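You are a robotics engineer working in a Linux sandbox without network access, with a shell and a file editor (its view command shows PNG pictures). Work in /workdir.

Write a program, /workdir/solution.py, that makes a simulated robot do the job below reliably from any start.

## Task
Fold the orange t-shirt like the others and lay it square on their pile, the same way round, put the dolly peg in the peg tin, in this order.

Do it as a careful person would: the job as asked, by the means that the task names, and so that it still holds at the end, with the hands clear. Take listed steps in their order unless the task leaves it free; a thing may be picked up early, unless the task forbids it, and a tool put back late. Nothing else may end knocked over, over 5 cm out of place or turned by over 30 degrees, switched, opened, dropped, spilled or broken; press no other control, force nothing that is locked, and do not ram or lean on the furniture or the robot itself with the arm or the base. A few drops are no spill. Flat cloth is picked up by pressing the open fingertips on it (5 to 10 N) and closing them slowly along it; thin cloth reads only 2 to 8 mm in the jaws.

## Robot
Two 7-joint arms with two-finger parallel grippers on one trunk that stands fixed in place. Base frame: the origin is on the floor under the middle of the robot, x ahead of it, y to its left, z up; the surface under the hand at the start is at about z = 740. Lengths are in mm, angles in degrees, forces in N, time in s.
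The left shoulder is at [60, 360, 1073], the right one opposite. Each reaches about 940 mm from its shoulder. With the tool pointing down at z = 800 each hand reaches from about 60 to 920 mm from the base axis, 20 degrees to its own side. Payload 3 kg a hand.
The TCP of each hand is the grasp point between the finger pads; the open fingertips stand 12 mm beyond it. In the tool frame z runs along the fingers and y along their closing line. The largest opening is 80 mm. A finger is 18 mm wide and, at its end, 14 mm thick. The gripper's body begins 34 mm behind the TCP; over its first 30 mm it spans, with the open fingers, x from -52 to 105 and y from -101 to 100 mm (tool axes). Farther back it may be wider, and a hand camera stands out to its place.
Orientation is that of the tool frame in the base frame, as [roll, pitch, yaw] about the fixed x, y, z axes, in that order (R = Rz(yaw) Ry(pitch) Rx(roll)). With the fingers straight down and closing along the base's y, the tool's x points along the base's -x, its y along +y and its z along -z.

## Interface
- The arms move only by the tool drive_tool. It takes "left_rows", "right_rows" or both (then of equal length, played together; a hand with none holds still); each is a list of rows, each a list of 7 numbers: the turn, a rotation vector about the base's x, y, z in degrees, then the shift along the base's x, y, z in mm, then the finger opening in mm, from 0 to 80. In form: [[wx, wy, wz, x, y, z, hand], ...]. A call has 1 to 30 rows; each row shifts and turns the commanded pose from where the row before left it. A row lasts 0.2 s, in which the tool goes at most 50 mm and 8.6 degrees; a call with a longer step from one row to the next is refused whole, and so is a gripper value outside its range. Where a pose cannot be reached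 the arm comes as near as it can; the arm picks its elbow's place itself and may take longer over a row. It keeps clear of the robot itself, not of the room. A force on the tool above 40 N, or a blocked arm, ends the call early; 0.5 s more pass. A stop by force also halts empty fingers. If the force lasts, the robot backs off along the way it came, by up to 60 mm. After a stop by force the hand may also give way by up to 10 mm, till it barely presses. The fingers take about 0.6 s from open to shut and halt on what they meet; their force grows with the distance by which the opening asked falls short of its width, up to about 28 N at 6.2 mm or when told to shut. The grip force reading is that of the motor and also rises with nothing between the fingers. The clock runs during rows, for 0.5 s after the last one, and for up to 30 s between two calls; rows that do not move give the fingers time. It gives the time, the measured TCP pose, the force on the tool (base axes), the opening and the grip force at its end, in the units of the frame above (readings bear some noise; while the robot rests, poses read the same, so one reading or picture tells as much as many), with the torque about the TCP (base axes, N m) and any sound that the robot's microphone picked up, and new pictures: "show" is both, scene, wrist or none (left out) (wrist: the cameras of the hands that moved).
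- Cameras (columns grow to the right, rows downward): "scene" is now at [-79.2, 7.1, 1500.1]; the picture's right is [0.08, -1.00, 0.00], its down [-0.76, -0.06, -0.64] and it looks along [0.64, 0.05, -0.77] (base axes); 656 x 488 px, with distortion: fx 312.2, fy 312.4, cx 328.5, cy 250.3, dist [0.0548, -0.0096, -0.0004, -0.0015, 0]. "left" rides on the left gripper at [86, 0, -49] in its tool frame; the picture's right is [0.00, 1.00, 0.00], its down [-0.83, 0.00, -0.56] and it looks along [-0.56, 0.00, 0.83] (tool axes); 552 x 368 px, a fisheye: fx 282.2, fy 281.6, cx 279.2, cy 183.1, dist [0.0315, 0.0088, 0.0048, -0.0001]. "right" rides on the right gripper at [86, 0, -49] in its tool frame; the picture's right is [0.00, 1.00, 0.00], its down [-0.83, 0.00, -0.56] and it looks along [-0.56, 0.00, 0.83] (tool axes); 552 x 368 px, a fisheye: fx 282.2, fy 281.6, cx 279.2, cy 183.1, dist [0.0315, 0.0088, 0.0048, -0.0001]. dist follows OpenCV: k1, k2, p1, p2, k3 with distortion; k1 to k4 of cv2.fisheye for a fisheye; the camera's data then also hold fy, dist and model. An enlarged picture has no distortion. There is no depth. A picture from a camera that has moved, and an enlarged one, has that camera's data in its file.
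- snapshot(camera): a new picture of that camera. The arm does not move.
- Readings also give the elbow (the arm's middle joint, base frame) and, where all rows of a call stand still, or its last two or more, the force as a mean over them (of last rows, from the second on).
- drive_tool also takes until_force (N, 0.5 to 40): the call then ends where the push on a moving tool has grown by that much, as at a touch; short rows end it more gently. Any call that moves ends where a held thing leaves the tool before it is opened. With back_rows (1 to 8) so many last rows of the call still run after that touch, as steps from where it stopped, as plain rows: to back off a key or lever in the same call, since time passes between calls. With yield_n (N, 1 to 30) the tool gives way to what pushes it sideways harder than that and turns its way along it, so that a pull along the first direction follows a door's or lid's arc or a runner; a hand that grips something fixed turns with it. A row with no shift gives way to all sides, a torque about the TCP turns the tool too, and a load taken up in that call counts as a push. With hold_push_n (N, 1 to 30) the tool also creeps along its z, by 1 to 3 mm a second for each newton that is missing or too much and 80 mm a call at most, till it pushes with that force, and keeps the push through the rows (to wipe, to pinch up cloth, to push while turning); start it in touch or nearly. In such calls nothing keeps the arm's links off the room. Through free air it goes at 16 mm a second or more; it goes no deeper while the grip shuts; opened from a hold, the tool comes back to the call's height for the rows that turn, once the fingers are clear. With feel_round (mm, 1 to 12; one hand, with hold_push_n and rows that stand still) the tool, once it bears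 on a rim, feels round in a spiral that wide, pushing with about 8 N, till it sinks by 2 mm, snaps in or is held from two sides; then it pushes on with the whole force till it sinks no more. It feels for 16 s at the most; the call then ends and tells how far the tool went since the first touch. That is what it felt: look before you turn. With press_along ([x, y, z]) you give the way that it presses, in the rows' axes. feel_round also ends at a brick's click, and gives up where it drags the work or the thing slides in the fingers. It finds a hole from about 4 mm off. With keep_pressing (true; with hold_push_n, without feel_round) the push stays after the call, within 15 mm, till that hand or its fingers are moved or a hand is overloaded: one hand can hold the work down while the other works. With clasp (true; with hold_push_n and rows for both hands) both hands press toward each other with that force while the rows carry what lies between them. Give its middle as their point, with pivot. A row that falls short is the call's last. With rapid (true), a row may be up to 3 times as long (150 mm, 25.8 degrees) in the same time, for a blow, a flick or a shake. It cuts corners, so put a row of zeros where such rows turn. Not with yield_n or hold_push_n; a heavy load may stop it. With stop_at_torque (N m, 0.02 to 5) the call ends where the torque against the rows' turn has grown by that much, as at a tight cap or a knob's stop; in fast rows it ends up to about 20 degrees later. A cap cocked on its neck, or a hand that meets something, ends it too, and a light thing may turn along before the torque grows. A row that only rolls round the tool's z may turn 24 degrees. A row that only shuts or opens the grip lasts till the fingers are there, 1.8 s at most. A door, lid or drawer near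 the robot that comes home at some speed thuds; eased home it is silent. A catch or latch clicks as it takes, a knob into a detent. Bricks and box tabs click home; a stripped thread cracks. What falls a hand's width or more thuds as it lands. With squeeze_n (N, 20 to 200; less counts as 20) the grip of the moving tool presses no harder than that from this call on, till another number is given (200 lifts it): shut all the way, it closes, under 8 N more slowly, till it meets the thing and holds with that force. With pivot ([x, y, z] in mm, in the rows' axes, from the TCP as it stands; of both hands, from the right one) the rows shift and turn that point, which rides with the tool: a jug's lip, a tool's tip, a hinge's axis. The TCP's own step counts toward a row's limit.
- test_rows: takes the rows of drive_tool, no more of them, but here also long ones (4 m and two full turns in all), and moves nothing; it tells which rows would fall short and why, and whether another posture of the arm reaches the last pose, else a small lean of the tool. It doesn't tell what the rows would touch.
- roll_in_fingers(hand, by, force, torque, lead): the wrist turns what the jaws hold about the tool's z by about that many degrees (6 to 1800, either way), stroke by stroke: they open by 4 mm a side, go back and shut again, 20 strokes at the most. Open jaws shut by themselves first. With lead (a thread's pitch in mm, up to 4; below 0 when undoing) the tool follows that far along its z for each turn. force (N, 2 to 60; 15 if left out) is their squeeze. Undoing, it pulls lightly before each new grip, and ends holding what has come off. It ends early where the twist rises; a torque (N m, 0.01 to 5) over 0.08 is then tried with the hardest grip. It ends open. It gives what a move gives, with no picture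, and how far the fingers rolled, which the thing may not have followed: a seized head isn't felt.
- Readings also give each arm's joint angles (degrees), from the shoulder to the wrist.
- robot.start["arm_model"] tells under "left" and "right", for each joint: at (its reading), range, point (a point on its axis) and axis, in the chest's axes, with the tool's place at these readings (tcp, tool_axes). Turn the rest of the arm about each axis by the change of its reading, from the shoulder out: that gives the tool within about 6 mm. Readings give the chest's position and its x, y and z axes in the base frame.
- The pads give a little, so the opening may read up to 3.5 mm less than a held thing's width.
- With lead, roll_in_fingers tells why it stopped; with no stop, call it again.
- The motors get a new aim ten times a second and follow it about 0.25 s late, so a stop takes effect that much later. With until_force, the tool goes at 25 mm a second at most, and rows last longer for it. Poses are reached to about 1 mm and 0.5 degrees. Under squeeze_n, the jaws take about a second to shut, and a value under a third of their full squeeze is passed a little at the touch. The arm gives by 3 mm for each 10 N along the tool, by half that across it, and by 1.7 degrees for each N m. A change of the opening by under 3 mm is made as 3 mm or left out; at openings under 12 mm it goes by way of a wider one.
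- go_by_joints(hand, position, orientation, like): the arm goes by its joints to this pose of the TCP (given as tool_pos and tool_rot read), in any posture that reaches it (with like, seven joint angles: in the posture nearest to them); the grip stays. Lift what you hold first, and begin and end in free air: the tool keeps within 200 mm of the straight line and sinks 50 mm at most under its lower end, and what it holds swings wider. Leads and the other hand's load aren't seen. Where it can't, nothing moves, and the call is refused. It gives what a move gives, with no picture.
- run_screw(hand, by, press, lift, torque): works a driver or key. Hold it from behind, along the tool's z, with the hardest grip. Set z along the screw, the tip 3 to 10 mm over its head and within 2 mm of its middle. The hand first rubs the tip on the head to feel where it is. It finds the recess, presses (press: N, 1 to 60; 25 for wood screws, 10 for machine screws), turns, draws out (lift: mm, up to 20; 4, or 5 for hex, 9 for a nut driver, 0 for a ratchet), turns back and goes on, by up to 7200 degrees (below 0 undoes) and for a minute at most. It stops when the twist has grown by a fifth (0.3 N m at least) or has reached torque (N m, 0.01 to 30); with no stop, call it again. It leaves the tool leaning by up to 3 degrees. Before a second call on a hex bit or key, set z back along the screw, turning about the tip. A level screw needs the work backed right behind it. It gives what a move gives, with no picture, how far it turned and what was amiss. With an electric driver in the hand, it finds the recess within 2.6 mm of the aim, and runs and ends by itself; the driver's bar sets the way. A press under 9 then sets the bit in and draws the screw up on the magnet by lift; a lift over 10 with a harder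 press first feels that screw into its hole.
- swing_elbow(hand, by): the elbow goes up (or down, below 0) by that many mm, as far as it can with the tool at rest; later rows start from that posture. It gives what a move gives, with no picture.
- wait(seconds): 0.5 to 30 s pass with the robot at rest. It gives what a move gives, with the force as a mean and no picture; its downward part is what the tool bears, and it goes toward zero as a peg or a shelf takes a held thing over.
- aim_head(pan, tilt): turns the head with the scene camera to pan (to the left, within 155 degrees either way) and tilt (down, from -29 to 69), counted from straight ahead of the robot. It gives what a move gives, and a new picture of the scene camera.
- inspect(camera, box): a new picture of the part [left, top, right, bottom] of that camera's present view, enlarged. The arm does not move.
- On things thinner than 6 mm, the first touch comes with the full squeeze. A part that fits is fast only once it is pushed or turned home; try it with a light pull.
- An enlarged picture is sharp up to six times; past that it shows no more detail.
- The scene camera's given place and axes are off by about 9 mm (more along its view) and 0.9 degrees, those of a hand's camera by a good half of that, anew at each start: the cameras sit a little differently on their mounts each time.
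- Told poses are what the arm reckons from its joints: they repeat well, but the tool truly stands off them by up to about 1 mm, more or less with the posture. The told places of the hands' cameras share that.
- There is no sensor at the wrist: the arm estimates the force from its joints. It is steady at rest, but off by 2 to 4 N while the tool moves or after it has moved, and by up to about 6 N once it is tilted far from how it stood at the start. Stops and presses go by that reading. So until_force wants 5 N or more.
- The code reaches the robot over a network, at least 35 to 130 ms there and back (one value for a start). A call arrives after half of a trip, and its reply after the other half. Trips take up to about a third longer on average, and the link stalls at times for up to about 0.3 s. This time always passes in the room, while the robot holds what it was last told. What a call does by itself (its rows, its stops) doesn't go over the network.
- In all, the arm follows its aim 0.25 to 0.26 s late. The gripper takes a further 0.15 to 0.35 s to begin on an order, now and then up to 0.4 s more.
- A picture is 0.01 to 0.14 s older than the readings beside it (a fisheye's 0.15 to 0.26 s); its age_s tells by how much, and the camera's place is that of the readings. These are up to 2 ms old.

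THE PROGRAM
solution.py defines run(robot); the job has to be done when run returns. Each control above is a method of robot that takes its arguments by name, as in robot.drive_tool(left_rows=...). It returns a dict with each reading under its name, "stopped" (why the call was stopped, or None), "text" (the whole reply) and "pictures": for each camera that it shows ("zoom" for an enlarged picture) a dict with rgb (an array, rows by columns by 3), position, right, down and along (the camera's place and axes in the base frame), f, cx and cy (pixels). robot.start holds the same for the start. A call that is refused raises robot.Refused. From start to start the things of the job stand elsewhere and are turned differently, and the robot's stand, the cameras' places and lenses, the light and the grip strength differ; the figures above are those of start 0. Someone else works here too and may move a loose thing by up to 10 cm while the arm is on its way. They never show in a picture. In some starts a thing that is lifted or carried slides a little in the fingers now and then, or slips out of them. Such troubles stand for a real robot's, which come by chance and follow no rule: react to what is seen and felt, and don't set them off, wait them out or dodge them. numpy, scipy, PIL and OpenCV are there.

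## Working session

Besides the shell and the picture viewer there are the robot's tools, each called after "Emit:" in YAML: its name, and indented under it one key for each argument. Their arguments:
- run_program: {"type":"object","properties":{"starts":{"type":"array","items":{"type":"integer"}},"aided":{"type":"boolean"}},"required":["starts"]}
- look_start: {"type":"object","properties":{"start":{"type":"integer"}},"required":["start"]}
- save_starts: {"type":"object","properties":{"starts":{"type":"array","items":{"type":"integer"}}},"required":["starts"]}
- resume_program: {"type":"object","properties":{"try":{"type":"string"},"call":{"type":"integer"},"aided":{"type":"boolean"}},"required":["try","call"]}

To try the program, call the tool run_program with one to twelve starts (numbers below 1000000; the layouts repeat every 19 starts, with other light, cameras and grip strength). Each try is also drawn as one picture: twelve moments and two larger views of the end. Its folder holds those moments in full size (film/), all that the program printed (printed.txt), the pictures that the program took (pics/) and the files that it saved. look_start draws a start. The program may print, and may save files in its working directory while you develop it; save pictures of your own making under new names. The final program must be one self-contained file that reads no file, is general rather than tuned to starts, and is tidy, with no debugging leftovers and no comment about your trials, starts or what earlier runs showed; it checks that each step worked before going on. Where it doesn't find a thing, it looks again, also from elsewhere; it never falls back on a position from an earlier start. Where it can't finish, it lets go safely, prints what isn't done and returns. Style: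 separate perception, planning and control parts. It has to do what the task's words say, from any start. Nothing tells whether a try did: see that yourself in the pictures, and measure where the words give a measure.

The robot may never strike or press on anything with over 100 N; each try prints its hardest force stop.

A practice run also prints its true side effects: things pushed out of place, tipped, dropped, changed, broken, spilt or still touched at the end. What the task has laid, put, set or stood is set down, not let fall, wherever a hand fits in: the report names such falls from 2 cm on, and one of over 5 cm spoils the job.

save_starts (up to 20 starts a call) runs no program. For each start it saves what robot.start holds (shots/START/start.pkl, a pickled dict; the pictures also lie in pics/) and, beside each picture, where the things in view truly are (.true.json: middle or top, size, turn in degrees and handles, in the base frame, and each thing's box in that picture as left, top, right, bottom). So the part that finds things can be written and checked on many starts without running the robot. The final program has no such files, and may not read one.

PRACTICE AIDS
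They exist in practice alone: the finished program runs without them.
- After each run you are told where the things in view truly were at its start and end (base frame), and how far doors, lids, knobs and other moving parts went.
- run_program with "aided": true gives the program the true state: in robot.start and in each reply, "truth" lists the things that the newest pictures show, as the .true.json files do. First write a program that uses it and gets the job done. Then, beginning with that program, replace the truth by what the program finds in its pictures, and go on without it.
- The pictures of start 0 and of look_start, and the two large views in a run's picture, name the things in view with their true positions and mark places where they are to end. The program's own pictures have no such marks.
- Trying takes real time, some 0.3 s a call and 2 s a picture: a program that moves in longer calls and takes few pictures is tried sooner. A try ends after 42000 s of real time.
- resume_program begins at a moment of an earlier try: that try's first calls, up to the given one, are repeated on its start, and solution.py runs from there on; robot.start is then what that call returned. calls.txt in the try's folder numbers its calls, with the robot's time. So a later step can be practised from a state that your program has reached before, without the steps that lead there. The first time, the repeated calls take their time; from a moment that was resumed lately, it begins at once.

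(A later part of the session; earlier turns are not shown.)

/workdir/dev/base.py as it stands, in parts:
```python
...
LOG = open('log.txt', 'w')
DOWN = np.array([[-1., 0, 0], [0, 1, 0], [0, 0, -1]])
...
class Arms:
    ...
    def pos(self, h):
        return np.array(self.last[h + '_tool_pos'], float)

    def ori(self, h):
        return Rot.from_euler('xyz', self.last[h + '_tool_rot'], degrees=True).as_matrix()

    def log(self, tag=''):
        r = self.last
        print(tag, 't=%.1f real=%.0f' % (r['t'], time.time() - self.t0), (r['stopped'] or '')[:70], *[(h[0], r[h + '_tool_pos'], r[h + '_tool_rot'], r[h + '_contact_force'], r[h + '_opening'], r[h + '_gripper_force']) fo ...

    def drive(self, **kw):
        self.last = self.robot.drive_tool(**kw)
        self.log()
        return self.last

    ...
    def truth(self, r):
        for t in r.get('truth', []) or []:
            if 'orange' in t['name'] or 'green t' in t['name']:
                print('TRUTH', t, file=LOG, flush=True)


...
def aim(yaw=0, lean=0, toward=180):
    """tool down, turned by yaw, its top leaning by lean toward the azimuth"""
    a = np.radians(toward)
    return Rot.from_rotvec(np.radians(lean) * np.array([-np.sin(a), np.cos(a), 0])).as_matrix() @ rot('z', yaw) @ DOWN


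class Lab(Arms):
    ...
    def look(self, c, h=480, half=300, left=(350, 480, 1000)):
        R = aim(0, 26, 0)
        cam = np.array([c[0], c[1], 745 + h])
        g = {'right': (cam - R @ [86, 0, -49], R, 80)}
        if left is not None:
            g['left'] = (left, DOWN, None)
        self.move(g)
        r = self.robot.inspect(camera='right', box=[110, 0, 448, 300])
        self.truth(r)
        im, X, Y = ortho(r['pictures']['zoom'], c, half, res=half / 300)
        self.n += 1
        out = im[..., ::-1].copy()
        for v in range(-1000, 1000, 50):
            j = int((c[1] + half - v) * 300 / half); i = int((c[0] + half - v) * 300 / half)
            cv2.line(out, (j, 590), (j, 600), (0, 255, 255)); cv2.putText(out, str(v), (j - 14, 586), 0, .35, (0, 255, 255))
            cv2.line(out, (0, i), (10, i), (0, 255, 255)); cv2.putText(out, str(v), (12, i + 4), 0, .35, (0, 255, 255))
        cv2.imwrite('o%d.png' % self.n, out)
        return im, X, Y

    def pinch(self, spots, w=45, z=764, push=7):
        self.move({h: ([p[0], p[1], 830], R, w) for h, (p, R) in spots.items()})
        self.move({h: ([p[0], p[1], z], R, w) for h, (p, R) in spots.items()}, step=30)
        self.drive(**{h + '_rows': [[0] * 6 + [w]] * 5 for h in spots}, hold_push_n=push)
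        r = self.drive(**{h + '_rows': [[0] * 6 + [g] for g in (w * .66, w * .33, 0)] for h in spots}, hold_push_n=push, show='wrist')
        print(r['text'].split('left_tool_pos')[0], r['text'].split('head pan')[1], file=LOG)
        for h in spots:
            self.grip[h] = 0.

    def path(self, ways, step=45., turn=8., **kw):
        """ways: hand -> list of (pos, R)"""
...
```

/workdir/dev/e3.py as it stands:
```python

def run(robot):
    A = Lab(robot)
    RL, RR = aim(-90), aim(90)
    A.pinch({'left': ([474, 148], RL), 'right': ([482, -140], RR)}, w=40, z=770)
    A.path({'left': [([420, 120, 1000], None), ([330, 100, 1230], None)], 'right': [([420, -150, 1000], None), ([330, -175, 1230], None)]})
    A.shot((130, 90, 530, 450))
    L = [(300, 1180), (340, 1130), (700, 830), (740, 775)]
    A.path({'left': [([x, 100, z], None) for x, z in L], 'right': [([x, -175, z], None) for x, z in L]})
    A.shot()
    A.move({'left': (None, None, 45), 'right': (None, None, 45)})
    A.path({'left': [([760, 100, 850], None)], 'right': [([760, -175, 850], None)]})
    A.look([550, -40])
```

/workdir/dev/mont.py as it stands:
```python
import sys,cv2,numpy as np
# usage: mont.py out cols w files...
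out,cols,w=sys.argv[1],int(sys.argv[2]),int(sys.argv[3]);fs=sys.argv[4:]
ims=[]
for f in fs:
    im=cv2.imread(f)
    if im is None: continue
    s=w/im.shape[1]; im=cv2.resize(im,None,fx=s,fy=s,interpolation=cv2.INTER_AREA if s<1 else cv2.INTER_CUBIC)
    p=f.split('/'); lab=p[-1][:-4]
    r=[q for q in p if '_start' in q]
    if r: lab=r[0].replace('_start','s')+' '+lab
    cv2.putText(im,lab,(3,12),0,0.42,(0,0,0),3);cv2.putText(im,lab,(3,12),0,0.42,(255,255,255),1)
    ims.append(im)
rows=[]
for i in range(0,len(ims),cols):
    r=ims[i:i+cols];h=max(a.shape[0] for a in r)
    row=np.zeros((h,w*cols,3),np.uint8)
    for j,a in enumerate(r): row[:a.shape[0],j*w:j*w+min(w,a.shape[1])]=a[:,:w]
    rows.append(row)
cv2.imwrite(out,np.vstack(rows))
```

```bash
cd /workdir; R=$(ls -d runs/* | tail -1); echo $R; cut -c1-330 $R/log.txt; python3 dev/mont.py pics/a.png 3 450 $(ls $R/pics/*.png | grep -v 000_ | head -n -1) $R/o*.png
```

```text
runs/005_start0
 t=58.6 real=2  ('l', [475.1, 147.7, 830.0], [-179.9, -0.2, 90.3], [0.6, 1.0, 1.3], 40.3, 0.0) ('r', [482.8, -139.2, 830.0], [179.8, -0.4, -90.0], [-0.6, -0.8, -0.1], 40.5, 0.0)
 t=59.8 real=6  ('l', [473.3, 148.1, 769.9], [179.8, 0.2, 90.0], [0.6, 0.5, 1.4], 40.3, 0.0) ('r', [481.7, -140.1, 770.1], [-179.6, 0.1, -89.9], [0.3, -0.7, 0.5], 40.5, 0.1)
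 t=61.4 real=19  ('l', [474.1, 148.2, 761.9], [179.8, 0.3, 90.0], [-0.3, 0.6, 0.9], 40.3, 0.0) ('r', [482.6, -140.1, 758.4], [-179.6, 0.1, -89.9], [-0.3, -0.2, 1.0], 40.5, 0.1)
 t=64.8 real=65  ('l', [473.4, 148.1, 755.2], [179.9, 0.4, 89.9], [-0.3, 0.8, 5.5], 0.0, 20.0) ('r', [483.0, -140.1, 754.8], [-179.6, 0.4, -89.9], [-0.1, 0.0, 5.9], 2.5, 28.4)
t: 64.8
 , tilt: [-3.8, 45.0]
 t=67.8 real=87  ('l', [330.0, 100.2, 1226.9], [179.8, 0.4, 90.0], [0.9, -0.5, 1.9], 0.0, 20.0) ('r', [330.0, -175.8, 1227.1], [-179.6, 0.3, -89.9], [0.2, 0.7, -0.7], 2.5, 28.2)
TRUTH {'name': 'orange t-shirt', 'centre': [331.0, -176.0, 934.0], 'corners': [[246.0, -177.0, 889.0], [259.0, -250.0, 945.0], [423.0, -175.0, 872.0], [423.0, -78.0, 746.0]], 'top_z': 1232.0, 'own_corners': [[267.0, -241.0, 962.0], [330.0, -178.0, 1215.0], [247.0, -192.0, 874.0], [426.0, -94.0, 741.0]], 'lies_open': 0.15, 'neck'
 t=71.9 real=127  ('l', [739.0, 100.3, 775.2], [180.0, 0.4, 89.9], [0.9, 0.7, 0.7], 0.0, 19.9) ('r', [739.4, -175.1, 776.6], [-179.5, 0.3, -89.9], [-0.2, -0.6, 0.6], 2.5, 27.7)
TRUTH {'name': 'orange t-shirt', 'centre': [481.0, -160.0, 754.0], 'corners': [[325.0, -254.0, 748.0], [739.0, -189.0, 762.0], [732.0, -137.0, 768.0], [340.0, -104.0, 762.0]], 'top_z': 792.0, 'own_corners': [[542.0, -254.0, 742.0], [739.0, -178.0, 763.0], [394.0, -195.0, 758.0], [450.0, -68.0, 741.0]], 'lies_open': 0.42, 'neck':
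TRUTH {'name': 'folded green t-shirt', 'centre': [445.0, -396.0, 771.0], 'size': [189.0, 229.0, 21.0], 'yaw': -85.0, 'tilt': 0, 'foot_top_z': [761.0, 782.0]}
 t=74.0 real=143  ('l', [739.8, 99.9, 774.4], [179.9, 0.3, 89.9], [-0.4, 0.0, 0.6], 45.4, 0.0) ('r', [738.3, -175.1, 774.7], [-179.6, 0.3, -89.9], [-0.2, -0.1, 0.5], 45.0, 0.0)
 t=75.0 real=146  ('l', [760.3, 100.4, 849.9], [-180.0, 0.3, 89.9], [0.2, 0.2, 0.3], 45.4, 0.1) ('r', [760.9, -174.8, 850.7], [-179.7, 0.3, -89.9], [0.7, -0.3, -0.3], 45.0, 0.0)
 t=78.5 real=148  ('l', [349.2, 479.1, 999.6], [179.7, -0.1, -179.9], [-0.5, 1.2, 1.4], 45.4, 0.1) ('r', [605.6, -39.7, 1143.1], [-179.9, -26.2, -180.0], [-0.1, 0.5, 0.7], 80.0, 0.0)
TRUTH {'name': 'orange t-shirt', 'centre': [480.0, -160.0, 753.0], 'corners': [[325.0, -254.0, 748.0], [738.0, -186.0, 747.0], [707.0, -97.0, 750.0], [340.0, -103.0, 761.0]], 'top_z': 791.0, 'own_corners': [[542.0, -254.0, 742.0], [740.0, -174.0, 747.0], [393.0, -195.0, 758.0], [450.0, -68.0, 741.0]], 'lies_open': 0.43, 'neck': 
```

View /workdir/pics/a.png

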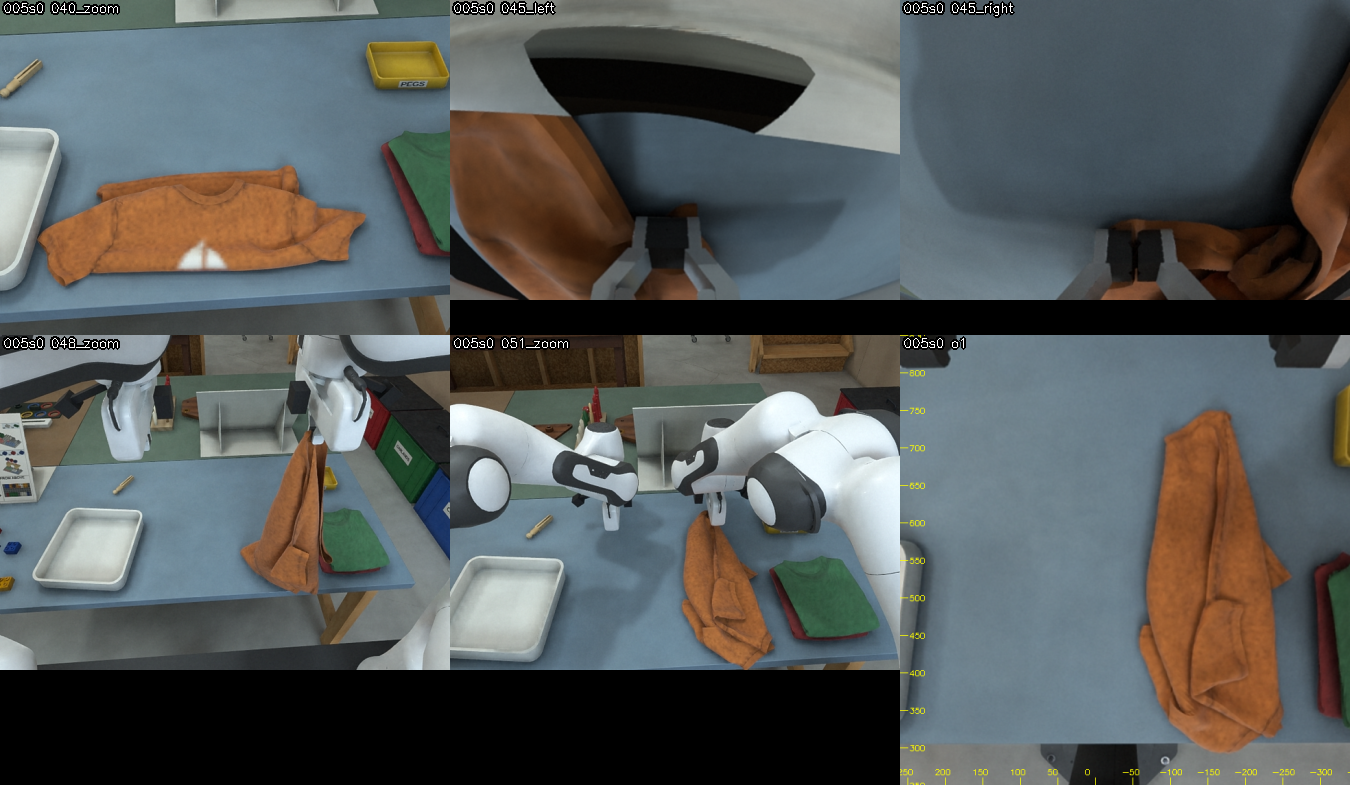

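```bash
cd /workdir; python3 - <<'EOF'
s=open('dev/base.py').read()
s=s.replace("w=45, z=764, push=7","w=45, z=756, push=7").replace("[[0] * 6 + [w]] * 5 for h","[[0] * 6 + [w]] * 2 for h")
s=s.replace("""        print(r['text'].split('left_tool_pos')[0], r['text'].split('head pan')[1], file=LOG)\n""","")
s=s.replace("print('TRUTH', t, file=LOG, flush=True)","print('TRUTH', *[(k, np.array(t[k]).astype(int).tolist() if k != 'lies_open' else t[k]) for k in ('centre', 'yaw', 'own_corners', 'neck', 'top_z', 'lies_open') if k in t], {k: v for k, v in t.items() if k not in ('centre', 'yaw', 'own_corners', 'neck', 'top_z', 'lies_open', 'name', 'box', 'size', 'tilt', 'foot_top_z')}, file=LOG, flush=True)")
open('dev/base.py','w').write(s)
EOF
sed -i 's/w=40, z=770/w=40/; s/\[474, 148\]/[470, 140]/' dev/e3.py; cat dev/base.py dev/e3.py > solution.py
cat > dev/last.sh <<'EOF'
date; cd /workdir; R=$(ls -d runs/* | tail -1); echo $R; cut -c1-${1:-230} $R/log.txt; python3 dev/mont.py pics/a.png 3 450 $(ls $R/pics/*.png | tail -n +2 | head -n -1) $R/o*.png
EOF
```

```text
(no output)
```

Emit:
resume_program:
  try: "004_start0"
  call: 30
  aided: true

```text
start 0: the program ran to its end; ended at 83 s after 12 calls; force stops 0; side effects: none; picture: runs/006_start0/film.png
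truly, at the start (base frame, mm): orange t-shirt middle [475.0, 360.0, 770.0], its own corners (two of the hem, then the upper outer ends) [[449.0, 379.0, 746.0], [436.0, 357.0, 746.0], [477.0, 269.0, 745.0], [394.0, 445.0, 745.0]], the middle of its top edge [497.0, 403.0, 745.0], 25% lying open; dolly peg middle [739.0, 318.0, 748.0], turned -33.0 degrees; peg tin top [719.0, -389.0, 744.0], turned -93.0 degrees; shallow laundry basket middle [461.0, 349.0, 765.0], turned -97.0 degrees; yellow two-by-two brick middle [366.0, 569.0, 752.0], turned 94.0 degrees; blue two-by-two brick middle [483.0, 601.0, 752.0], turned 87.0 degrees; blue two-by-four brick middle [364.0, 646.0, 752.0], turned -91.0 degrees; clear blue two-by-two brick middle [486.0, 664.0, 752.0], turned -94.0 degrees; yellow two-by-two brick middle [426.0, 721.0, 752.0], turned -92.0 degrees; yellow two-by-two brick middle [364.0, 720.0, 752.0], turned 86.0 degrees; black two-by-two brick middle [482.0, 723.0, 752.0], turned 94.0 degrees; red two-by-four brick middle [546.0, 704.0, 752.0], turned 91.0 degrees
truly, at the end (base frame, mm): orange t-shirt middle [538.0, -38.0, 745.0], its own corners (two of the hem, then the upper outer ends) [[752.0, 122.0, 742.0], [761.0, -183.0, 748.0], [447.0, -220.0, 741.0], [449.0, 120.0, 741.0]], the middle of its top edge [340.0, -33.0, 742.0], 92% lying open; dolly peg middle [739.0, 318.0, 748.0], turned -33.0 degrees; peg tin top [719.0, -389.0, 744.0], turned -93.0 degrees; yellow two-by-two brick middle [366.0, 569.0, 752.0], turned 94.0 degrees; blue two-by-four brick middle [364.0, 646.0, 752.0], turned -91.0 degrees; shallow laundry basket middle [461.0, 349.0, 765.0], turned -97.0 degrees; blue two-by-two brick middle [483.0, 601.0, 752.0], turned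 87.0 degrees; clear blue two-by-two brick middle [486.0, 664.0, 752.0], turned -94.0 degrees; yellow two-by-two brick middle [364.0, 720.0, 752.0], turned 86.0 degrees; yellow two-by-two brick middle [426.0, 721.0, 752.0], turned -92.0 degrees; black two-by-two brick middle [482.0, 723.0, 752.0], turned 94.0 degrees; red two-by-four brick middle [546.0, 704.0, 752.0], turned 91.0 degrees
```

```bash
bash /workdir/dev/last.sh
```

```text
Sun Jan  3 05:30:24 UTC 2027
runs/006_start0
 t=58.6 real=2  ('l', [470.1, 139.3, 830.1], [179.8, -0.1, 90.4], [0.4, 1.0, 1.5], 40.3, 0.0) ('r', [484.0, -139.1, 829.3], [179.8, 0.0, -90.0], [-0.4, -0.7, 0.2], 40.5, 0.0)
 t=59.8 real=7  ('l', [470.0, 139.9, 757.4], [-179.8, 0.2, 89.9], [2.2, 0.9, 4.0], 40.1, 0.0) ('r', [481.2, -139.4, 757.3], [-179.7, 0.1, -90.0], [0.1, -0.8, 0.5], 40.5, 0.1)
 t=60.8 real=15  ('l', [470.3, 139.8, 756.9], [-179.6, 0.3, 89.9], [1.4, 0.8, 6.2], 40.1, 0.1) ('r', [481.5, -140.0, 755.0], [-179.9, 0.1, -90.1], [-0.1, 0.0, 6.0], 40.5, 0.1)
 t=69.6 real=115  ('l', [470.2, 139.7, 756.3], [-180.0, 0.1, 89.7], [1.5, 0.0, 5.1], 5.1, 5.0) ('r', [481.8, -139.7, 754.9], [-179.6, -0.1, -90.0], [-2.0, -1.3, 7.2], 4.0, 7.8)
 t=72.6 real=148  ('l', [329.7, 101.3, 1226.9], [-180.0, 0.0, 89.7], [0.2, 0.5, 0.2], 4.9, 4.3) ('r', [329.6, -176.0, 1227.2], [-179.5, -0.2, -90.1], [0.0, 0.0, -1.0], 4.0, 6.9)
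TRUTH ('centre', [325, -34, 1006]) ('own_corners', [[330, 119, 1212], [329, -180, 1230], [335, -182, 866], [345, 117, 877]]) ('neck', [319, -28, 809]) ('top_z', 1234) ('lies_open', 0.13) {'corners': [[306.0, 153.0, 875.0], [286.0,
 t=76.9 real=176  ('l', [738.9, 99.5, 774.4], [-179.8, 0.0, 89.6], [-0.4, 1.2, 0.4], 4.9, 4.2) ('r', [739.1, -175.3, 774.2], [-179.7, -0.3, -90.1], [-0.6, 0.3, -0.2], 4.0, 7.5)
TRUTH ('centre', [538, -38, 746]) ('own_corners', [[740, 117, 760], [739, -179, 777], [447, -220, 741], [449, 120, 741]]) ('neck', [340, -33, 742]) ('top_z', 782) ('lies_open', 0.89) {'corners': [[398.0, -226.0, 756.0], [740.0, -1
TRUTH ('centre', [445, -396, 771]) ('yaw', -85) {}
 t=78.8 real=192  ('l', [739.0, 99.5, 774.8], [-179.9, 0.0, 89.6], [-0.1, 1.2, 1.2], 44.8, 0.1) ('r', [738.9, -174.9, 774.6], [-179.6, -0.2, -90.1], [-0.8, 0.2, 0.0], 44.6, 0.0)
 t=79.8 real=194  ('l', [760.7, 100.1, 849.8], [-179.8, 0.0, 89.6], [1.0, 1.7, 1.1], 44.8, 0.1) ('r', [760.2, -175.2, 851.1], [-179.7, -0.2, -90.1], [0.2, 0.7, -0.5], 44.6, 0.2)
 t=83.2 real=196  ('l', [349.8, 478.8, 1000.5], [179.9, 0.0, -179.6], [0.6, 1.2, 1.5], 44.8, 0.1) ('r', [605.5, -39.4, 1143.0], [179.9, -26.0, -179.6], [0.2, 1.1, -0.1], 79.6, 0.0)
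TRUTH ('centre', [538, -38, 745]) ('own_corners', [[752, 122, 742], [761, -183, 748], [447, -220, 741], [449, 120, 741]]) ('neck', [340, -33, 742]) ('top_z', 773) ('lies_open', 0.92) {'corners': [[397.0, 145.0, 751.0], [397.0, -22
```

View /workdir/pics/a.png

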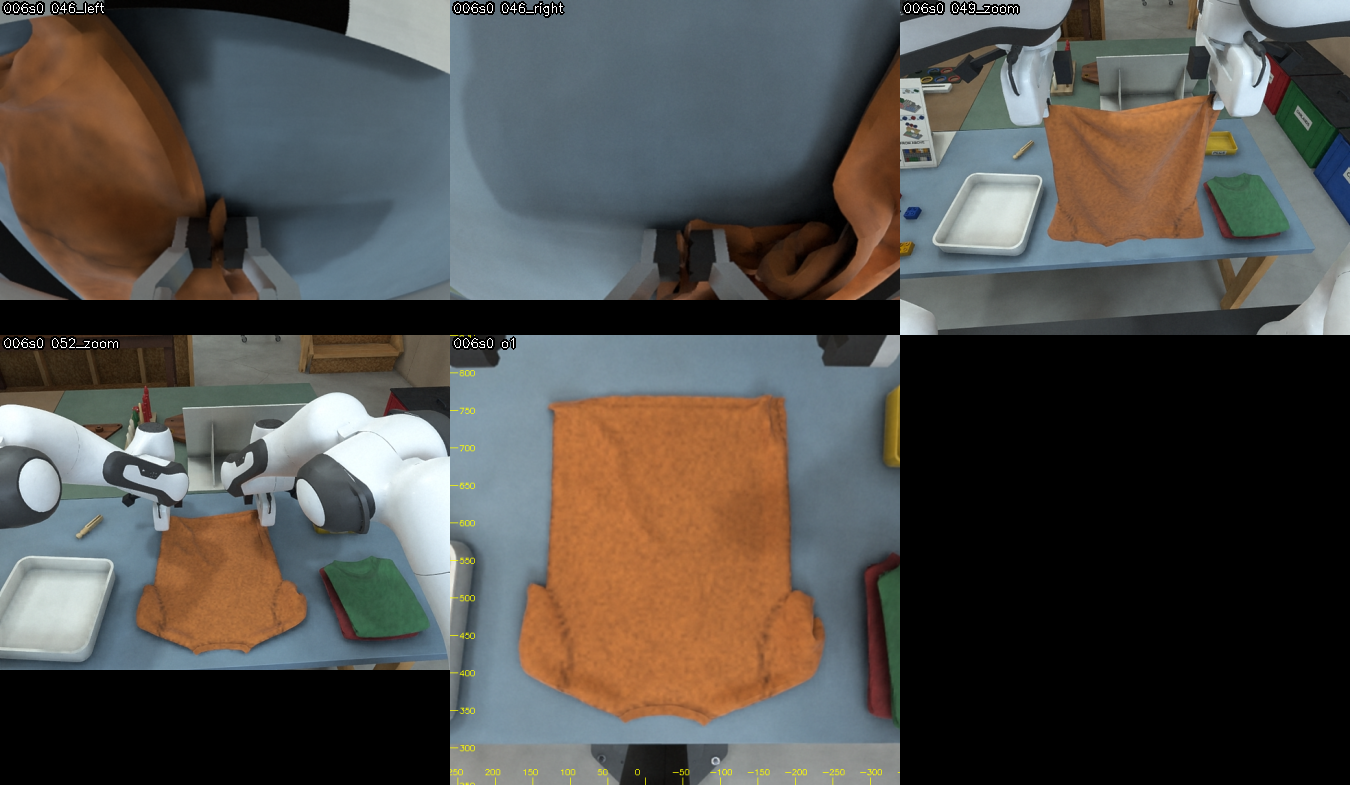

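```bash
cd /workdir; tail -3 runs/006_start0/calls.txt; cat >> dev/base.py <<'EOF'

    def nip(self, h, p, R, w=40, slide=(0, 0), push=6, z=757, **kw):
        self.grip[h] = float(w)
        self.path({h: [([p[0], p[1], 830], R), ([p[0], p[1], 775], R), ([p[0], p[1], z], R)]})
        e = np.r_[p[0], p[1]] - self.pos(h)[:2]
        rows = [[0, 0, 0, float(e[0]), float(e[1]), 0, w], [0] * 6 + [w]] + [[0, 0, 0, slide[0] / 5 + .1, slide[1] / 5, 0, w * (4 - i) / 5] for i in range(5)]
        self.drive(**{h + '_rows': rows}, hold_push_n=push, **kw)
        self.grip[h] = 0.

    def carry(self, h, q, top, z=768, w=25, on=15):
        p = self.pos(h)
        q = np.array([q[0], q[1], z], float)
        pts = [p + (q - p) * (1 - np.cos(a)) / 2 + [0, 0, top * np.sin(a)] for a in np.linspace(0, np.pi, 8)[1:]]
        self.path({h: [(x, None) for x in pts]}, show='wrist')
        d = (q - p)[:2] / np.linalg.norm((q - p)[:2])
        self.grip[h] = float(w)
        self.drive(**{h + '_rows': [[0] * 6 + [w], [0, 0, 0, float(d[0] * on), float(d[1] * on), 5, w], [0, 0, 0, float(d[0] * on), float(d[1] * on), 20, w], [0, 0, 0, 0, 0, 45, w]]}, show='wrist')
EOF
cat > dev/e4.py <<'EOF'

def run(robot):
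    A = Lab(robot)
    A.nip('right', (450, -222), aim(0), slide=(0, 18))
    A.carry('right', (455, -65), 55)
    A.nip('right', (745, -178), aim(0), slide=(0, 18))
    A.carry('right', (743, -98), 25)
    A.look([550, -40], left=None)
    A.nip('right', (470, 140), aim(90))
    A.carry('right', (474, -12), 60)
    A.nip('right', (730, 105), aim(90, 10, 215))
    A.carry('right', (728, 30), 30)
    A.look([550, -40], left=None)
EOF
cat dev/base.py dev/e4.py > solution.py
```

```text
40 79.8 s drive_tool
41 83.2 s drive_tool
42 83.3 s inspect
```

Emit:
resume_program:
  try: "006_start0"
  call: 42
  aided: true

```text
start 0: the program ran to its end; ended at 134 s after 20 calls; force stops 0; side effects: none; picture: runs/007_start0/film.png
truly, at the start (base frame, mm): orange t-shirt middle [475.0, 360.0, 770.0], its own corners (two of the hem, then the upper outer ends) [[449.0, 379.0, 746.0], [436.0, 357.0, 746.0], [477.0, 269.0, 745.0], [394.0, 445.0, 745.0]], the middle of its top edge [497.0, 403.0, 745.0], 25% lying open; dolly peg middle [739.0, 318.0, 748.0], turned -33.0 degrees; peg tin top [719.0, -389.0, 744.0], turned -93.0 degrees; shallow laundry basket middle [461.0, 349.0, 765.0], turned -97.0 degrees; yellow two-by-two brick middle [366.0, 569.0, 752.0], turned 94.0 degrees; blue two-by-two brick middle [483.0, 601.0, 752.0], turned 87.0 degrees; blue two-by-four brick middle [364.0, 646.0, 752.0], turned -91.0 degrees; clear blue two-by-two brick middle [486.0, 664.0, 752.0], turned -94.0 degrees; yellow two-by-two brick middle [426.0, 721.0, 752.0], turned -92.0 degrees; yellow two-by-two brick middle [364.0, 720.0, 752.0], turned 86.0 degrees; black two-by-two brick middle [482.0, 723.0, 752.0], turned 94.0 degrees; red two-by-four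 brick middle [546.0, 704.0, 752.0], turned 91.0 degrees
truly, at the end (base frame, mm): orange t-shirt middle [538.0, -48.0, 749.0], its own corners (two of the hem, then the upper outer ends) [[739.0, 36.0, 758.0], [733.0, -128.0, 752.0], [456.0, -72.0, 761.0], [494.0, -23.0, 749.0]], the middle of its top edge [340.0, -43.0, 742.0], 52% lying open; dolly peg middle [739.0, 318.0, 748.0], turned -33.0 degrees; peg tin top [719.0, -389.0, 744.0], turned -93.0 degrees; yellow two-by-two brick middle [366.0, 569.0, 752.0], turned 94.0 degrees; blue two-by-four brick middle [364.0, 646.0, 752.0], turned -91.0 degrees; shallow laundry basket middle [461.0, 349.0, 765.0], turned -97.0 degrees; blue two-by-two brick middle [483.0, 601.0, 752.0], turned 87.0 degrees; clear blue two-by-two brick middle [486.0, 664.0, 752.0], turned -94.0 degrees; yellow two-by-two brick middle [364.0, 720.0, 752.0], turned 86.0 degrees; yellow two-by-two brick middle [426.0, 721.0, 752.0], turned -92.0 degrees; black two-by-two brick middle [482.0, 723.0, 752.0], turned 94.0 degrees; red two-by-four brick middle [546.0, 704.0, 752.0], turned 91.0 degrees
```

```bash
bash /workdir/dev/last.sh 260 | sed "s/('l'.*('r'/r/"
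```

```text
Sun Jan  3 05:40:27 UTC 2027
runs/007_start0
 t=86.4 real=6  r, [450.1, -222.5, 757.9], [180.0, -0.2, -179.8], [0.3, -0.1, 0.8], 39.5, 0.1)
 t=88.4 real=25  r, [450.5, -204.1, 756.4], [180.0, 0.2, 179.6], [0.5, -2.3, 6.8], 6.7, 2.5)
 t=90.6 real=58  r, [454.4, -64.0, 765.5], [-180.0, 0.1, -179.9], [-0.7, -0.1, 1.4], 4.4, 27.9)
 t=92.2 real=81  r, [456.1, -35.0, 836.0], [-180.0, 0.1, -179.9], [-0.2, 0.0, -0.8], 25.5, 0.1)
 t=95.0 real=96  r, [744.3, -177.6, 756.4], [-180.0, 0.1, -179.9], [0.3, -0.2, 2.1], 40.5, 0.1)
 t=97.0 real=112  r, [746.1, -160.9, 754.7], [179.6, 0.2, 179.7], [-0.9, -2.1, 4.9], 1.1, 27.7)
 t=99.0 real=135  r, [742.2, -96.7, 765.2], [179.7, 0.1, 179.7], [-0.5, -0.5, 0.4], 1.1, 27.7)
 t=100.8 real=146  r, [740.9, -67.1, 834.9], [179.7, 0.1, 179.7], [0.3, 0.3, -1.0], 25.1, 0.0)
 t=103.2 real=148  r, [606.3, -40.7, 1144.3], [-179.8, -25.9, 179.9], [0.8, 0.0, -0.5], 80.0, 0.0)
TRUTH ('centre', [538, -17, 746]) ('own_corners', [[757, 118, 742], [733, -134, 753], [459, -62, 761], [449, 120, 741]]) ('neck', [341, -34, 742]) ('top_z', 773) ('lies_open', 0.75) {'corners': [[348.0, -123.0, 747.0], [737.0, -168.0, 750.0], [757.0, 118.0, 74
 t=107.0 real=154  r, [469.3, 141.9, 757.8], [179.9, -0.3, -89.6], [-1.4, -0.7, 5.3], 39.9, 0.0)
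 t=115.4 real=280  r, [470.9, 139.7, 757.6], [-179.7, 0.0, -89.8], [-0.6, 0.1, 6.1], 8.0, 3.1)
 t=117.4 real=299  r, [473.0, -12.3, 766.5], [-179.8, -0.1, -89.8], [0.3, -0.7, 1.3], 5.1, 28.4)
 t=119.9 real=318  r, [474.2, -41.7, 835.4], [-179.8, -0.2, -89.8], [-0.2, -0.4, -1.0], 25.1, 0.1)
 t=122.6 real=321  r, [730.1, 105.7, 759.4], [-172.1, 5.6, -89.4], [0.9, 0.4, 2.3], 40.1, 0.1)
 t=126.2 real=346  r, [730.5, 105.8, 756.7], [-171.8, 5.5, -89.4], [-1.6, 1.3, 6.2], 2.3, 26.1)
 t=128.9 real=364  r, [728.0, 28.2, 765.1], [-171.8, 5.4, -89.5], [-0.1, 0.7, 1.0], 2.3, 25.6)
 t=130.9 real=383  r, [726.7, -1.6, 834.8], [-171.8, 5.4, -89.5], [-0.6, -0.9, -0.2], 25.3, 0.0)
 t=134.1 real=385  r, [605.6, -40.3, 1142.3], [179.8, -25.6, 179.8], [-0.1, 1.0, -1.2], 80.0, 0.0)
TRUTH ('centre', [538, -48, 749]) ('own_corners', [[739, 36, 758], [733, -128, 752], [456, -72, 761], [494, -23, 749]]) ('neck', [340, -43, 742]) ('top_z', 783) ('lies_open', 0.52) {'corners': [[330.0, 8.0, 752.0], [347.0, -131.0, 747.0], [739.0, -163.0, 749.0
```

View /workdir/pics/a.png

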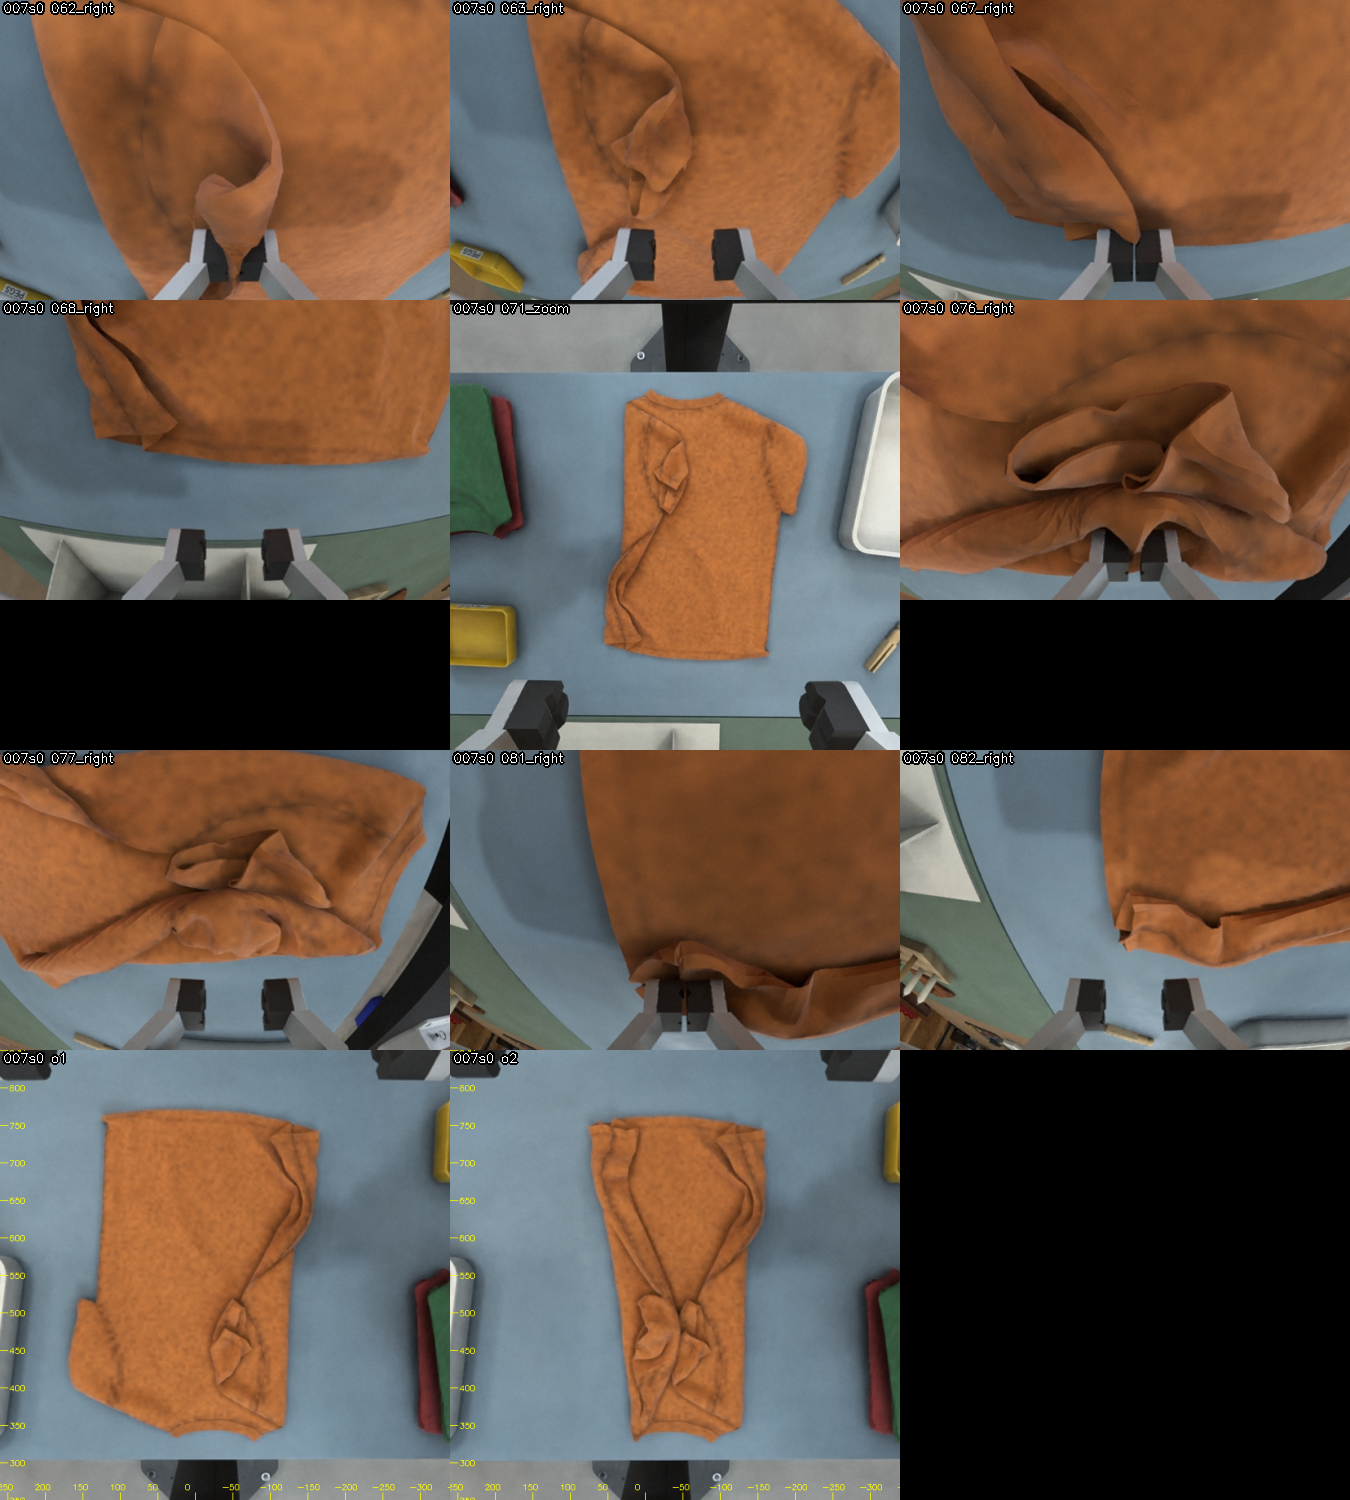

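```bash
cd /workdir; cat >> dev/base.py <<'EOF'

    def state(self):
        r = self.robot.snapshot(camera='scene')
        self.truth(r)
        t = [t for t in r['truth'] if 'orange' in t['name']][0]
        return np.array(t['own_corners'])[:, :2], np.array(t['neck'])[:2]

    def nip2(self, spots, w=40, push=6, z=757):
        for h in spots:
            self.grip[h] = float(w)
        self.path({h: [([p[0], p[1], 830], R), ([p[0], p[1], 775], R), ([p[0], p[1], z], R)] for h, (p, R, s) in spots.items()})
        rows = {h + '_rows': [[0] * 6 + [w]] * 2 + [[0, 0, 0, s[0] / 5, s[1] / 5, 0, w * (4 - i) / 5] for i in range(5)] for h, (p, R, s) in spots.items()}
        self.drive(**rows, hold_push_n=push)
        for h in spots:
            self.grip[h] = 0.
EOF
sed -i "s/for x in pts\]}, show='wrist')/for x in pts]})/; s/\[0, 0, 0, 0, 0, 45, w\]\]}, show='wrist')/[0, 0, 0, 0, 0, 45, w]]})/" dev/base.py
cat > dev/e5.py <<'EOF'

def run(robot):
    A = Lab(robot)
    RL, RR = aim(-90), aim(90)
    A.nip2({'left': ((374, 90), RL, (16, 0)), 'right': ((374, -160), RR, (16, 0))})
    L = [(450, 950, 0), (700, 1190, 10), (840, 1200, 25), (790, 1135, 20), (700, 1040, 10), (460, 830, 0), (385, 772, 0)]
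    A.path({'left': [([x, 88, z], aim(-90, l, 160)) for x, z, l in L], 'right': [([x, -158, z], aim(90, l, 200)) for x, z, l in L]})
    A.grip = {'left': 30., 'right': 30.}
    A.path({'left': [([380, 88, 772], None), ([360, 88, 775], None), ([340, 88, 850], None)], 'right': [([380, -158, 772], None), ([360, -158, 775], None), ([340, -158, 850], None)]})
    A.look([550, -40])
EOF
cat dev/base.py dev/e5.py > solution.py; sed -i 's#python3 dev/mont.py.*#python3 dev/mont.py pics/a.png 3 450 $R/o*.png $(ls $R/s*.png 2>/dev/null)#' dev/last.sh
```

```text
(no output)
```

Emit:
resume_program:
  try: "006_start0"
  call: 42
  aided: true

```text
start 0: the program ran to its end; ended at 102 s after 7 calls; force stops 0; side effects: none; picture: runs/008_start0/film.png
truly, at the start (base frame, mm): orange t-shirt middle [475.0, 360.0, 770.0], its own corners (two of the hem, then the upper outer ends) [[449.0, 379.0, 746.0], [436.0, 357.0, 746.0], [477.0, 269.0, 745.0], [394.0, 445.0, 745.0]], the middle of its top edge [497.0, 403.0, 745.0], 25% lying open; dolly peg middle [739.0, 318.0, 748.0], turned -33.0 degrees; peg tin top [719.0, -389.0, 744.0], turned -93.0 degrees; shallow laundry basket middle [461.0, 349.0, 765.0], turned -97.0 degrees; yellow two-by-two brick middle [366.0, 569.0, 752.0], turned 94.0 degrees; blue two-by-two brick middle [483.0, 601.0, 752.0], turned 87.0 degrees; blue two-by-four brick middle [364.0, 646.0, 752.0], turned -91.0 degrees; clear blue two-by-two brick middle [486.0, 664.0, 752.0], turned -94.0 degrees; yellow two-by-two brick middle [426.0, 721.0, 752.0], turned -92.0 degrees; yellow two-by-two brick middle [364.0, 720.0, 752.0], turned 86.0 degrees; black two-by-two brick middle [482.0, 723.0, 752.0], turned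 94.0 degrees; red two-by-four brick middle [546.0, 704.0, 752.0], turned 91.0 degrees
truly, at the end (base frame, mm): orange t-shirt middle [533.0, -38.0, 745.0], its own corners (two of the hem, then the upper outer ends) [[765.0, 116.0, 742.0], [749.0, -190.0, 750.0], [447.0, -206.0, 741.0], [444.0, 116.0, 741.0]], the middle of its top edge [336.0, -33.0, 742.0], 92% lying open; dolly peg middle [739.0, 318.0, 748.0], turned -33.0 degrees; peg tin top [719.0, -389.0, 744.0], turned -93.0 degrees; yellow two-by-two brick middle [366.0, 569.0, 752.0], turned 94.0 degrees; blue two-by-four brick middle [364.0, 646.0, 752.0], turned -91.0 degrees; shallow laundry basket middle [461.0, 349.0, 765.0], turned -97.0 degrees; blue two-by-two brick middle [483.0, 601.0, 752.0], turned 87.0 degrees; clear blue two-by-two brick middle [486.0, 664.0, 752.0], turned -94.0 degrees; yellow two-by-two brick middle [364.0, 720.0, 752.0], turned 86.0 degrees; yellow two-by-two brick middle [426.0, 721.0, 752.0], turned -92.0 degrees; black two-by-two brick middle [482.0, 723.0, 752.0], turned 94.0 degrees; red two-by-four brick middle [546.0, 704.0, 752.0], turned 91.0 degrees
```

```bash
bash /workdir/dev/last.sh 200; cp /workdir/runs/008*/o1.png /workdir/pics/a.png
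```

```text
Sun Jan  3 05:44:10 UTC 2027
runs/008_start0
 t=87.0 real=5  ('l', [373.5, 89.8, 757.6], [-179.8, 0.3, 90.0], [0.7, -0.1, 0.3], 39.9, 0.0) ('r', [374.0, -159.1, 757.8], [-179.9, 0.0, -90.0], [-0.1, 0.0, 1.0], 39.5, 0.0)
 t=89.0 real=29  ('l', [389.8, 89.7, 754.5], [-179.7, 0.3, 89.9], [-0.8, -1.2, 6.9], 2.5, 25.2) ('r', [389.6, -159.7, 754.8], [-179.9, 0.2, -90.1], [-3.8, -0.3, 8.4], 3.0, 26.4)
 t=95.8 real=106  ('l', [459.4, 88.6, 828.4], [-179.9, -0.2, 90.0], [0.3, 0.9, 0.9], 2.5, 25.4) ('r', [459.8, -158.0, 828.7], [179.8, -0.1, -89.6], [-1.0, -0.1, -0.1], 3.0, 26.0)
 t=97.0 real=118  ('l', [383.7, 88.8, 770.7], [180.0, -0.2, 90.0], [0.1, -0.2, 0.1], 2.5, 24.9) ('r', [384.9, -158.8, 770.4], [179.9, -0.1, -89.7], [0.4, 0.5, 0.5], 3.0, 26.0)
 t=98.5 real=132  ('l', [340.7, 87.6, 849.8], [180.0, -0.1, 90.0], [0.4, 0.3, 0.1], 30.6, 0.1) ('r', [340.2, -156.5, 850.1], [-180.0, -0.1, -89.7], [0.4, -1.1, -0.4], 30.0, 0.2)
 t=101.7 real=134  ('l', [350.1, 479.4, 999.7], [180.0, -0.3, -179.9], [0.2, 0.3, 0.5], 30.6, 0.0) ('r', [605.1, -40.8, 1142.6], [179.9, -26.3, 179.9], [0.5, -0.1, -0.9], 80.0, 0.1)
TRUTH ('centre', [533, -38, 745]) ('own_corners', [[765, 116, 742], [749, -190, 750], [447, -206, 741], [444, 116, 741]]) ('neck', [336, -33, 742]) ('top_z', 768) ('lies_open', 0.92) {'corners': [[383
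```

View /workdir/pics/a.png

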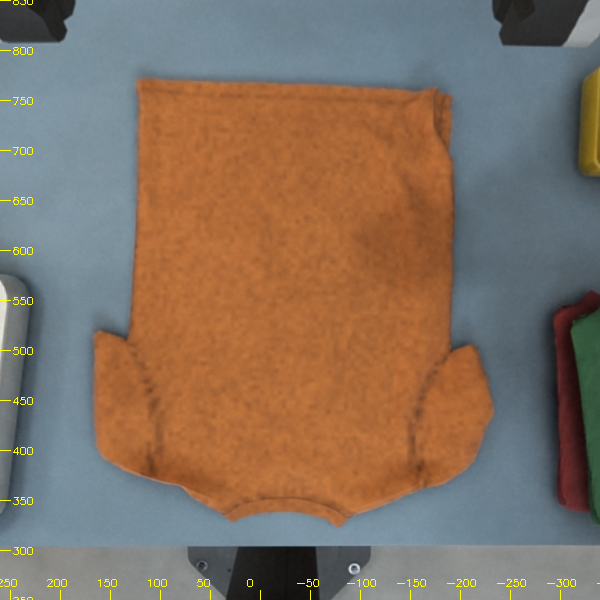

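```bash
cd /workdir; python3 - <<'EOF'
s=open('dev/base.py').read()
s=s.replace("def carry(self, h, q, top, z=768, w=25, on=15):","def carry(self, h, q, top, z=768, w=25, on=15, lean=0):")
s=s.replace("self.path({h: [(x, None) for x in pts]})","R0 = self.ori(h); az = np.degrees(np.arctan2(*(q - p)[1::-1]))\n        self.path({h: [(x, aim(0, lean * (i + 1) / 7, az) @ DOWN.T @ R0) for i, x in enumerate(pts)]})")
s=s.replace("slide[0] / 5 + .1","slide[0] / 5")
s+='''
    def peek(self, c, half=300):
        """scene view, rectified"""
        r = self.robot.inspect(camera='scene', box=[230, 180, 520, 380])
        self.truth(r)
        self.n += 1
        cv2.imwrite('o%d.png' % self.n, r['pictures']['zoom']['rgb'][..., ::-1])
        t = [t for t in r['truth'] if 'orange' in t['name']]
        return (np.array(t[0]['own_corners'])[:, :2], np.array(t[0]['neck'])[:2]) if t else None
'''
s=s.replace("""        cv2.imwrite('o%d.png' % self.n, out)
        return im, X, Y""","""        cv2.imwrite('o%d.png' % self.n, out)
        t = [t for t in r['truth'] if 'orange' in t['name']][0]
        return np.array(t['own_corners'])[:, :2], np.array(t['neck'])[:2]""")
open('dev/base.py','w').write(s)
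EOF
cat > dev/e6.py <<'EOF'

def run(robot):
    A = Lab(robot)
    A.nip('right', (460, -222), aim(0), slide=(0, 18))
    A.carry('right', (455, -68), 55, lean=20)
    C, N = A.look([550, -40], left=None)
    A.nip('right', C[1] + (-22, -4), aim(0), slide=(0, 18))
    A.carry('right', (745, -85), 25, lean=20)
    A.nip('right', (460, 152), aim(0), slide=(0, -18), w=36)
    A.carry('right', (455, -3), 55, lean=20)
    C, N = A.look([550, -40], left=None)
    A.nip('right', C[0] + (-22, 4), aim(0, 15, 180), slide=(0, -18))
    A.carry('right', (742, 22), 25, lean=20)
    C, N = A.look([550, -40], left=None)
EOF
cat dev/base.py dev/e6.py > solution.py
```

```text
(no output)
```

Emit:
resume_program:
  try: "006_start0"
  call: 42
  aided: true

```text
start 0: the program ran to its end; ended at 126 s after 22 calls; force stops 0; side effects: none; picture: runs/009_start0/film.png
truly, at the start (base frame, mm): orange t-shirt middle [475.0, 360.0, 770.0], its own corners (two of the hem, then the upper outer ends) [[449.0, 379.0, 746.0], [436.0, 357.0, 746.0], [477.0, 269.0, 745.0], [394.0, 445.0, 745.0]], the middle of its top edge [497.0, 403.0, 745.0], 25% lying open; dolly peg middle [739.0, 318.0, 748.0], turned -33.0 degrees; peg tin top [719.0, -389.0, 744.0], turned -93.0 degrees; shallow laundry basket middle [461.0, 349.0, 765.0], turned -97.0 degrees; yellow two-by-two brick middle [366.0, 569.0, 752.0], turned 94.0 degrees; blue two-by-two brick middle [483.0, 601.0, 752.0], turned 87.0 degrees; blue two-by-four brick middle [364.0, 646.0, 752.0], turned -91.0 degrees; clear blue two-by-two brick middle [486.0, 664.0, 752.0], turned -94.0 degrees; yellow two-by-two brick middle [426.0, 721.0, 752.0], turned -92.0 degrees; yellow two-by-two brick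 middle [364.0, 720.0, 752.0], turned 86.0 degrees; black two-by-two brick middle [482.0, 723.0, 752.0], turned 94.0 degrees; red two-by-four brick middle [546.0, 704.0, 752.0], turned 91.0 degrees
truly, at the end (base frame, mm): orange t-shirt middle [539.0, -31.0, 747.0], its own corners (two of the hem, then the upper outer ends) [[732.0, 122.0, 742.0], [760.0, -78.0, 758.0], [442.0, -67.0, 755.0], [436.0, 32.0, 754.0]], the middle of its top edge [342.0, -35.0, 742.0], 59% lying open; dolly peg middle [739.0, 318.0, 748.0], turned -33.0 degrees; peg tin top [719.0, -389.0, 744.0], turned -93.0 degrees; yellow two-by-two brick middle [366.0, 569.0, 752.0], turned 94.0 degrees; blue two-by-four brick middle [364.0, 646.0, 752.0], turned -91.0 degrees; shallow laundry basket middle [461.0, 349.0, 765.0], turned -97.0 degrees; blue two-by-two brick middle [483.0, 601.0, 752.0], turned 87.0 degrees; clear blue two-by-two brick middle [486.0, 664.0, 752.0], turned -94.0 degrees; yellow two-by-two brick middle [364.0, 720.0, 752.0], turned 86.0 degrees; yellow two-by-two brick middle [426.0, 721.0, 752.0], turned -92.0 degrees; black two-by-two brick middle [482.0, 723.0, 752.0], turned 94.0 degrees; red two-by-four brick middle [546.0, 704.0, 752.0], turned 91.0 degrees
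```

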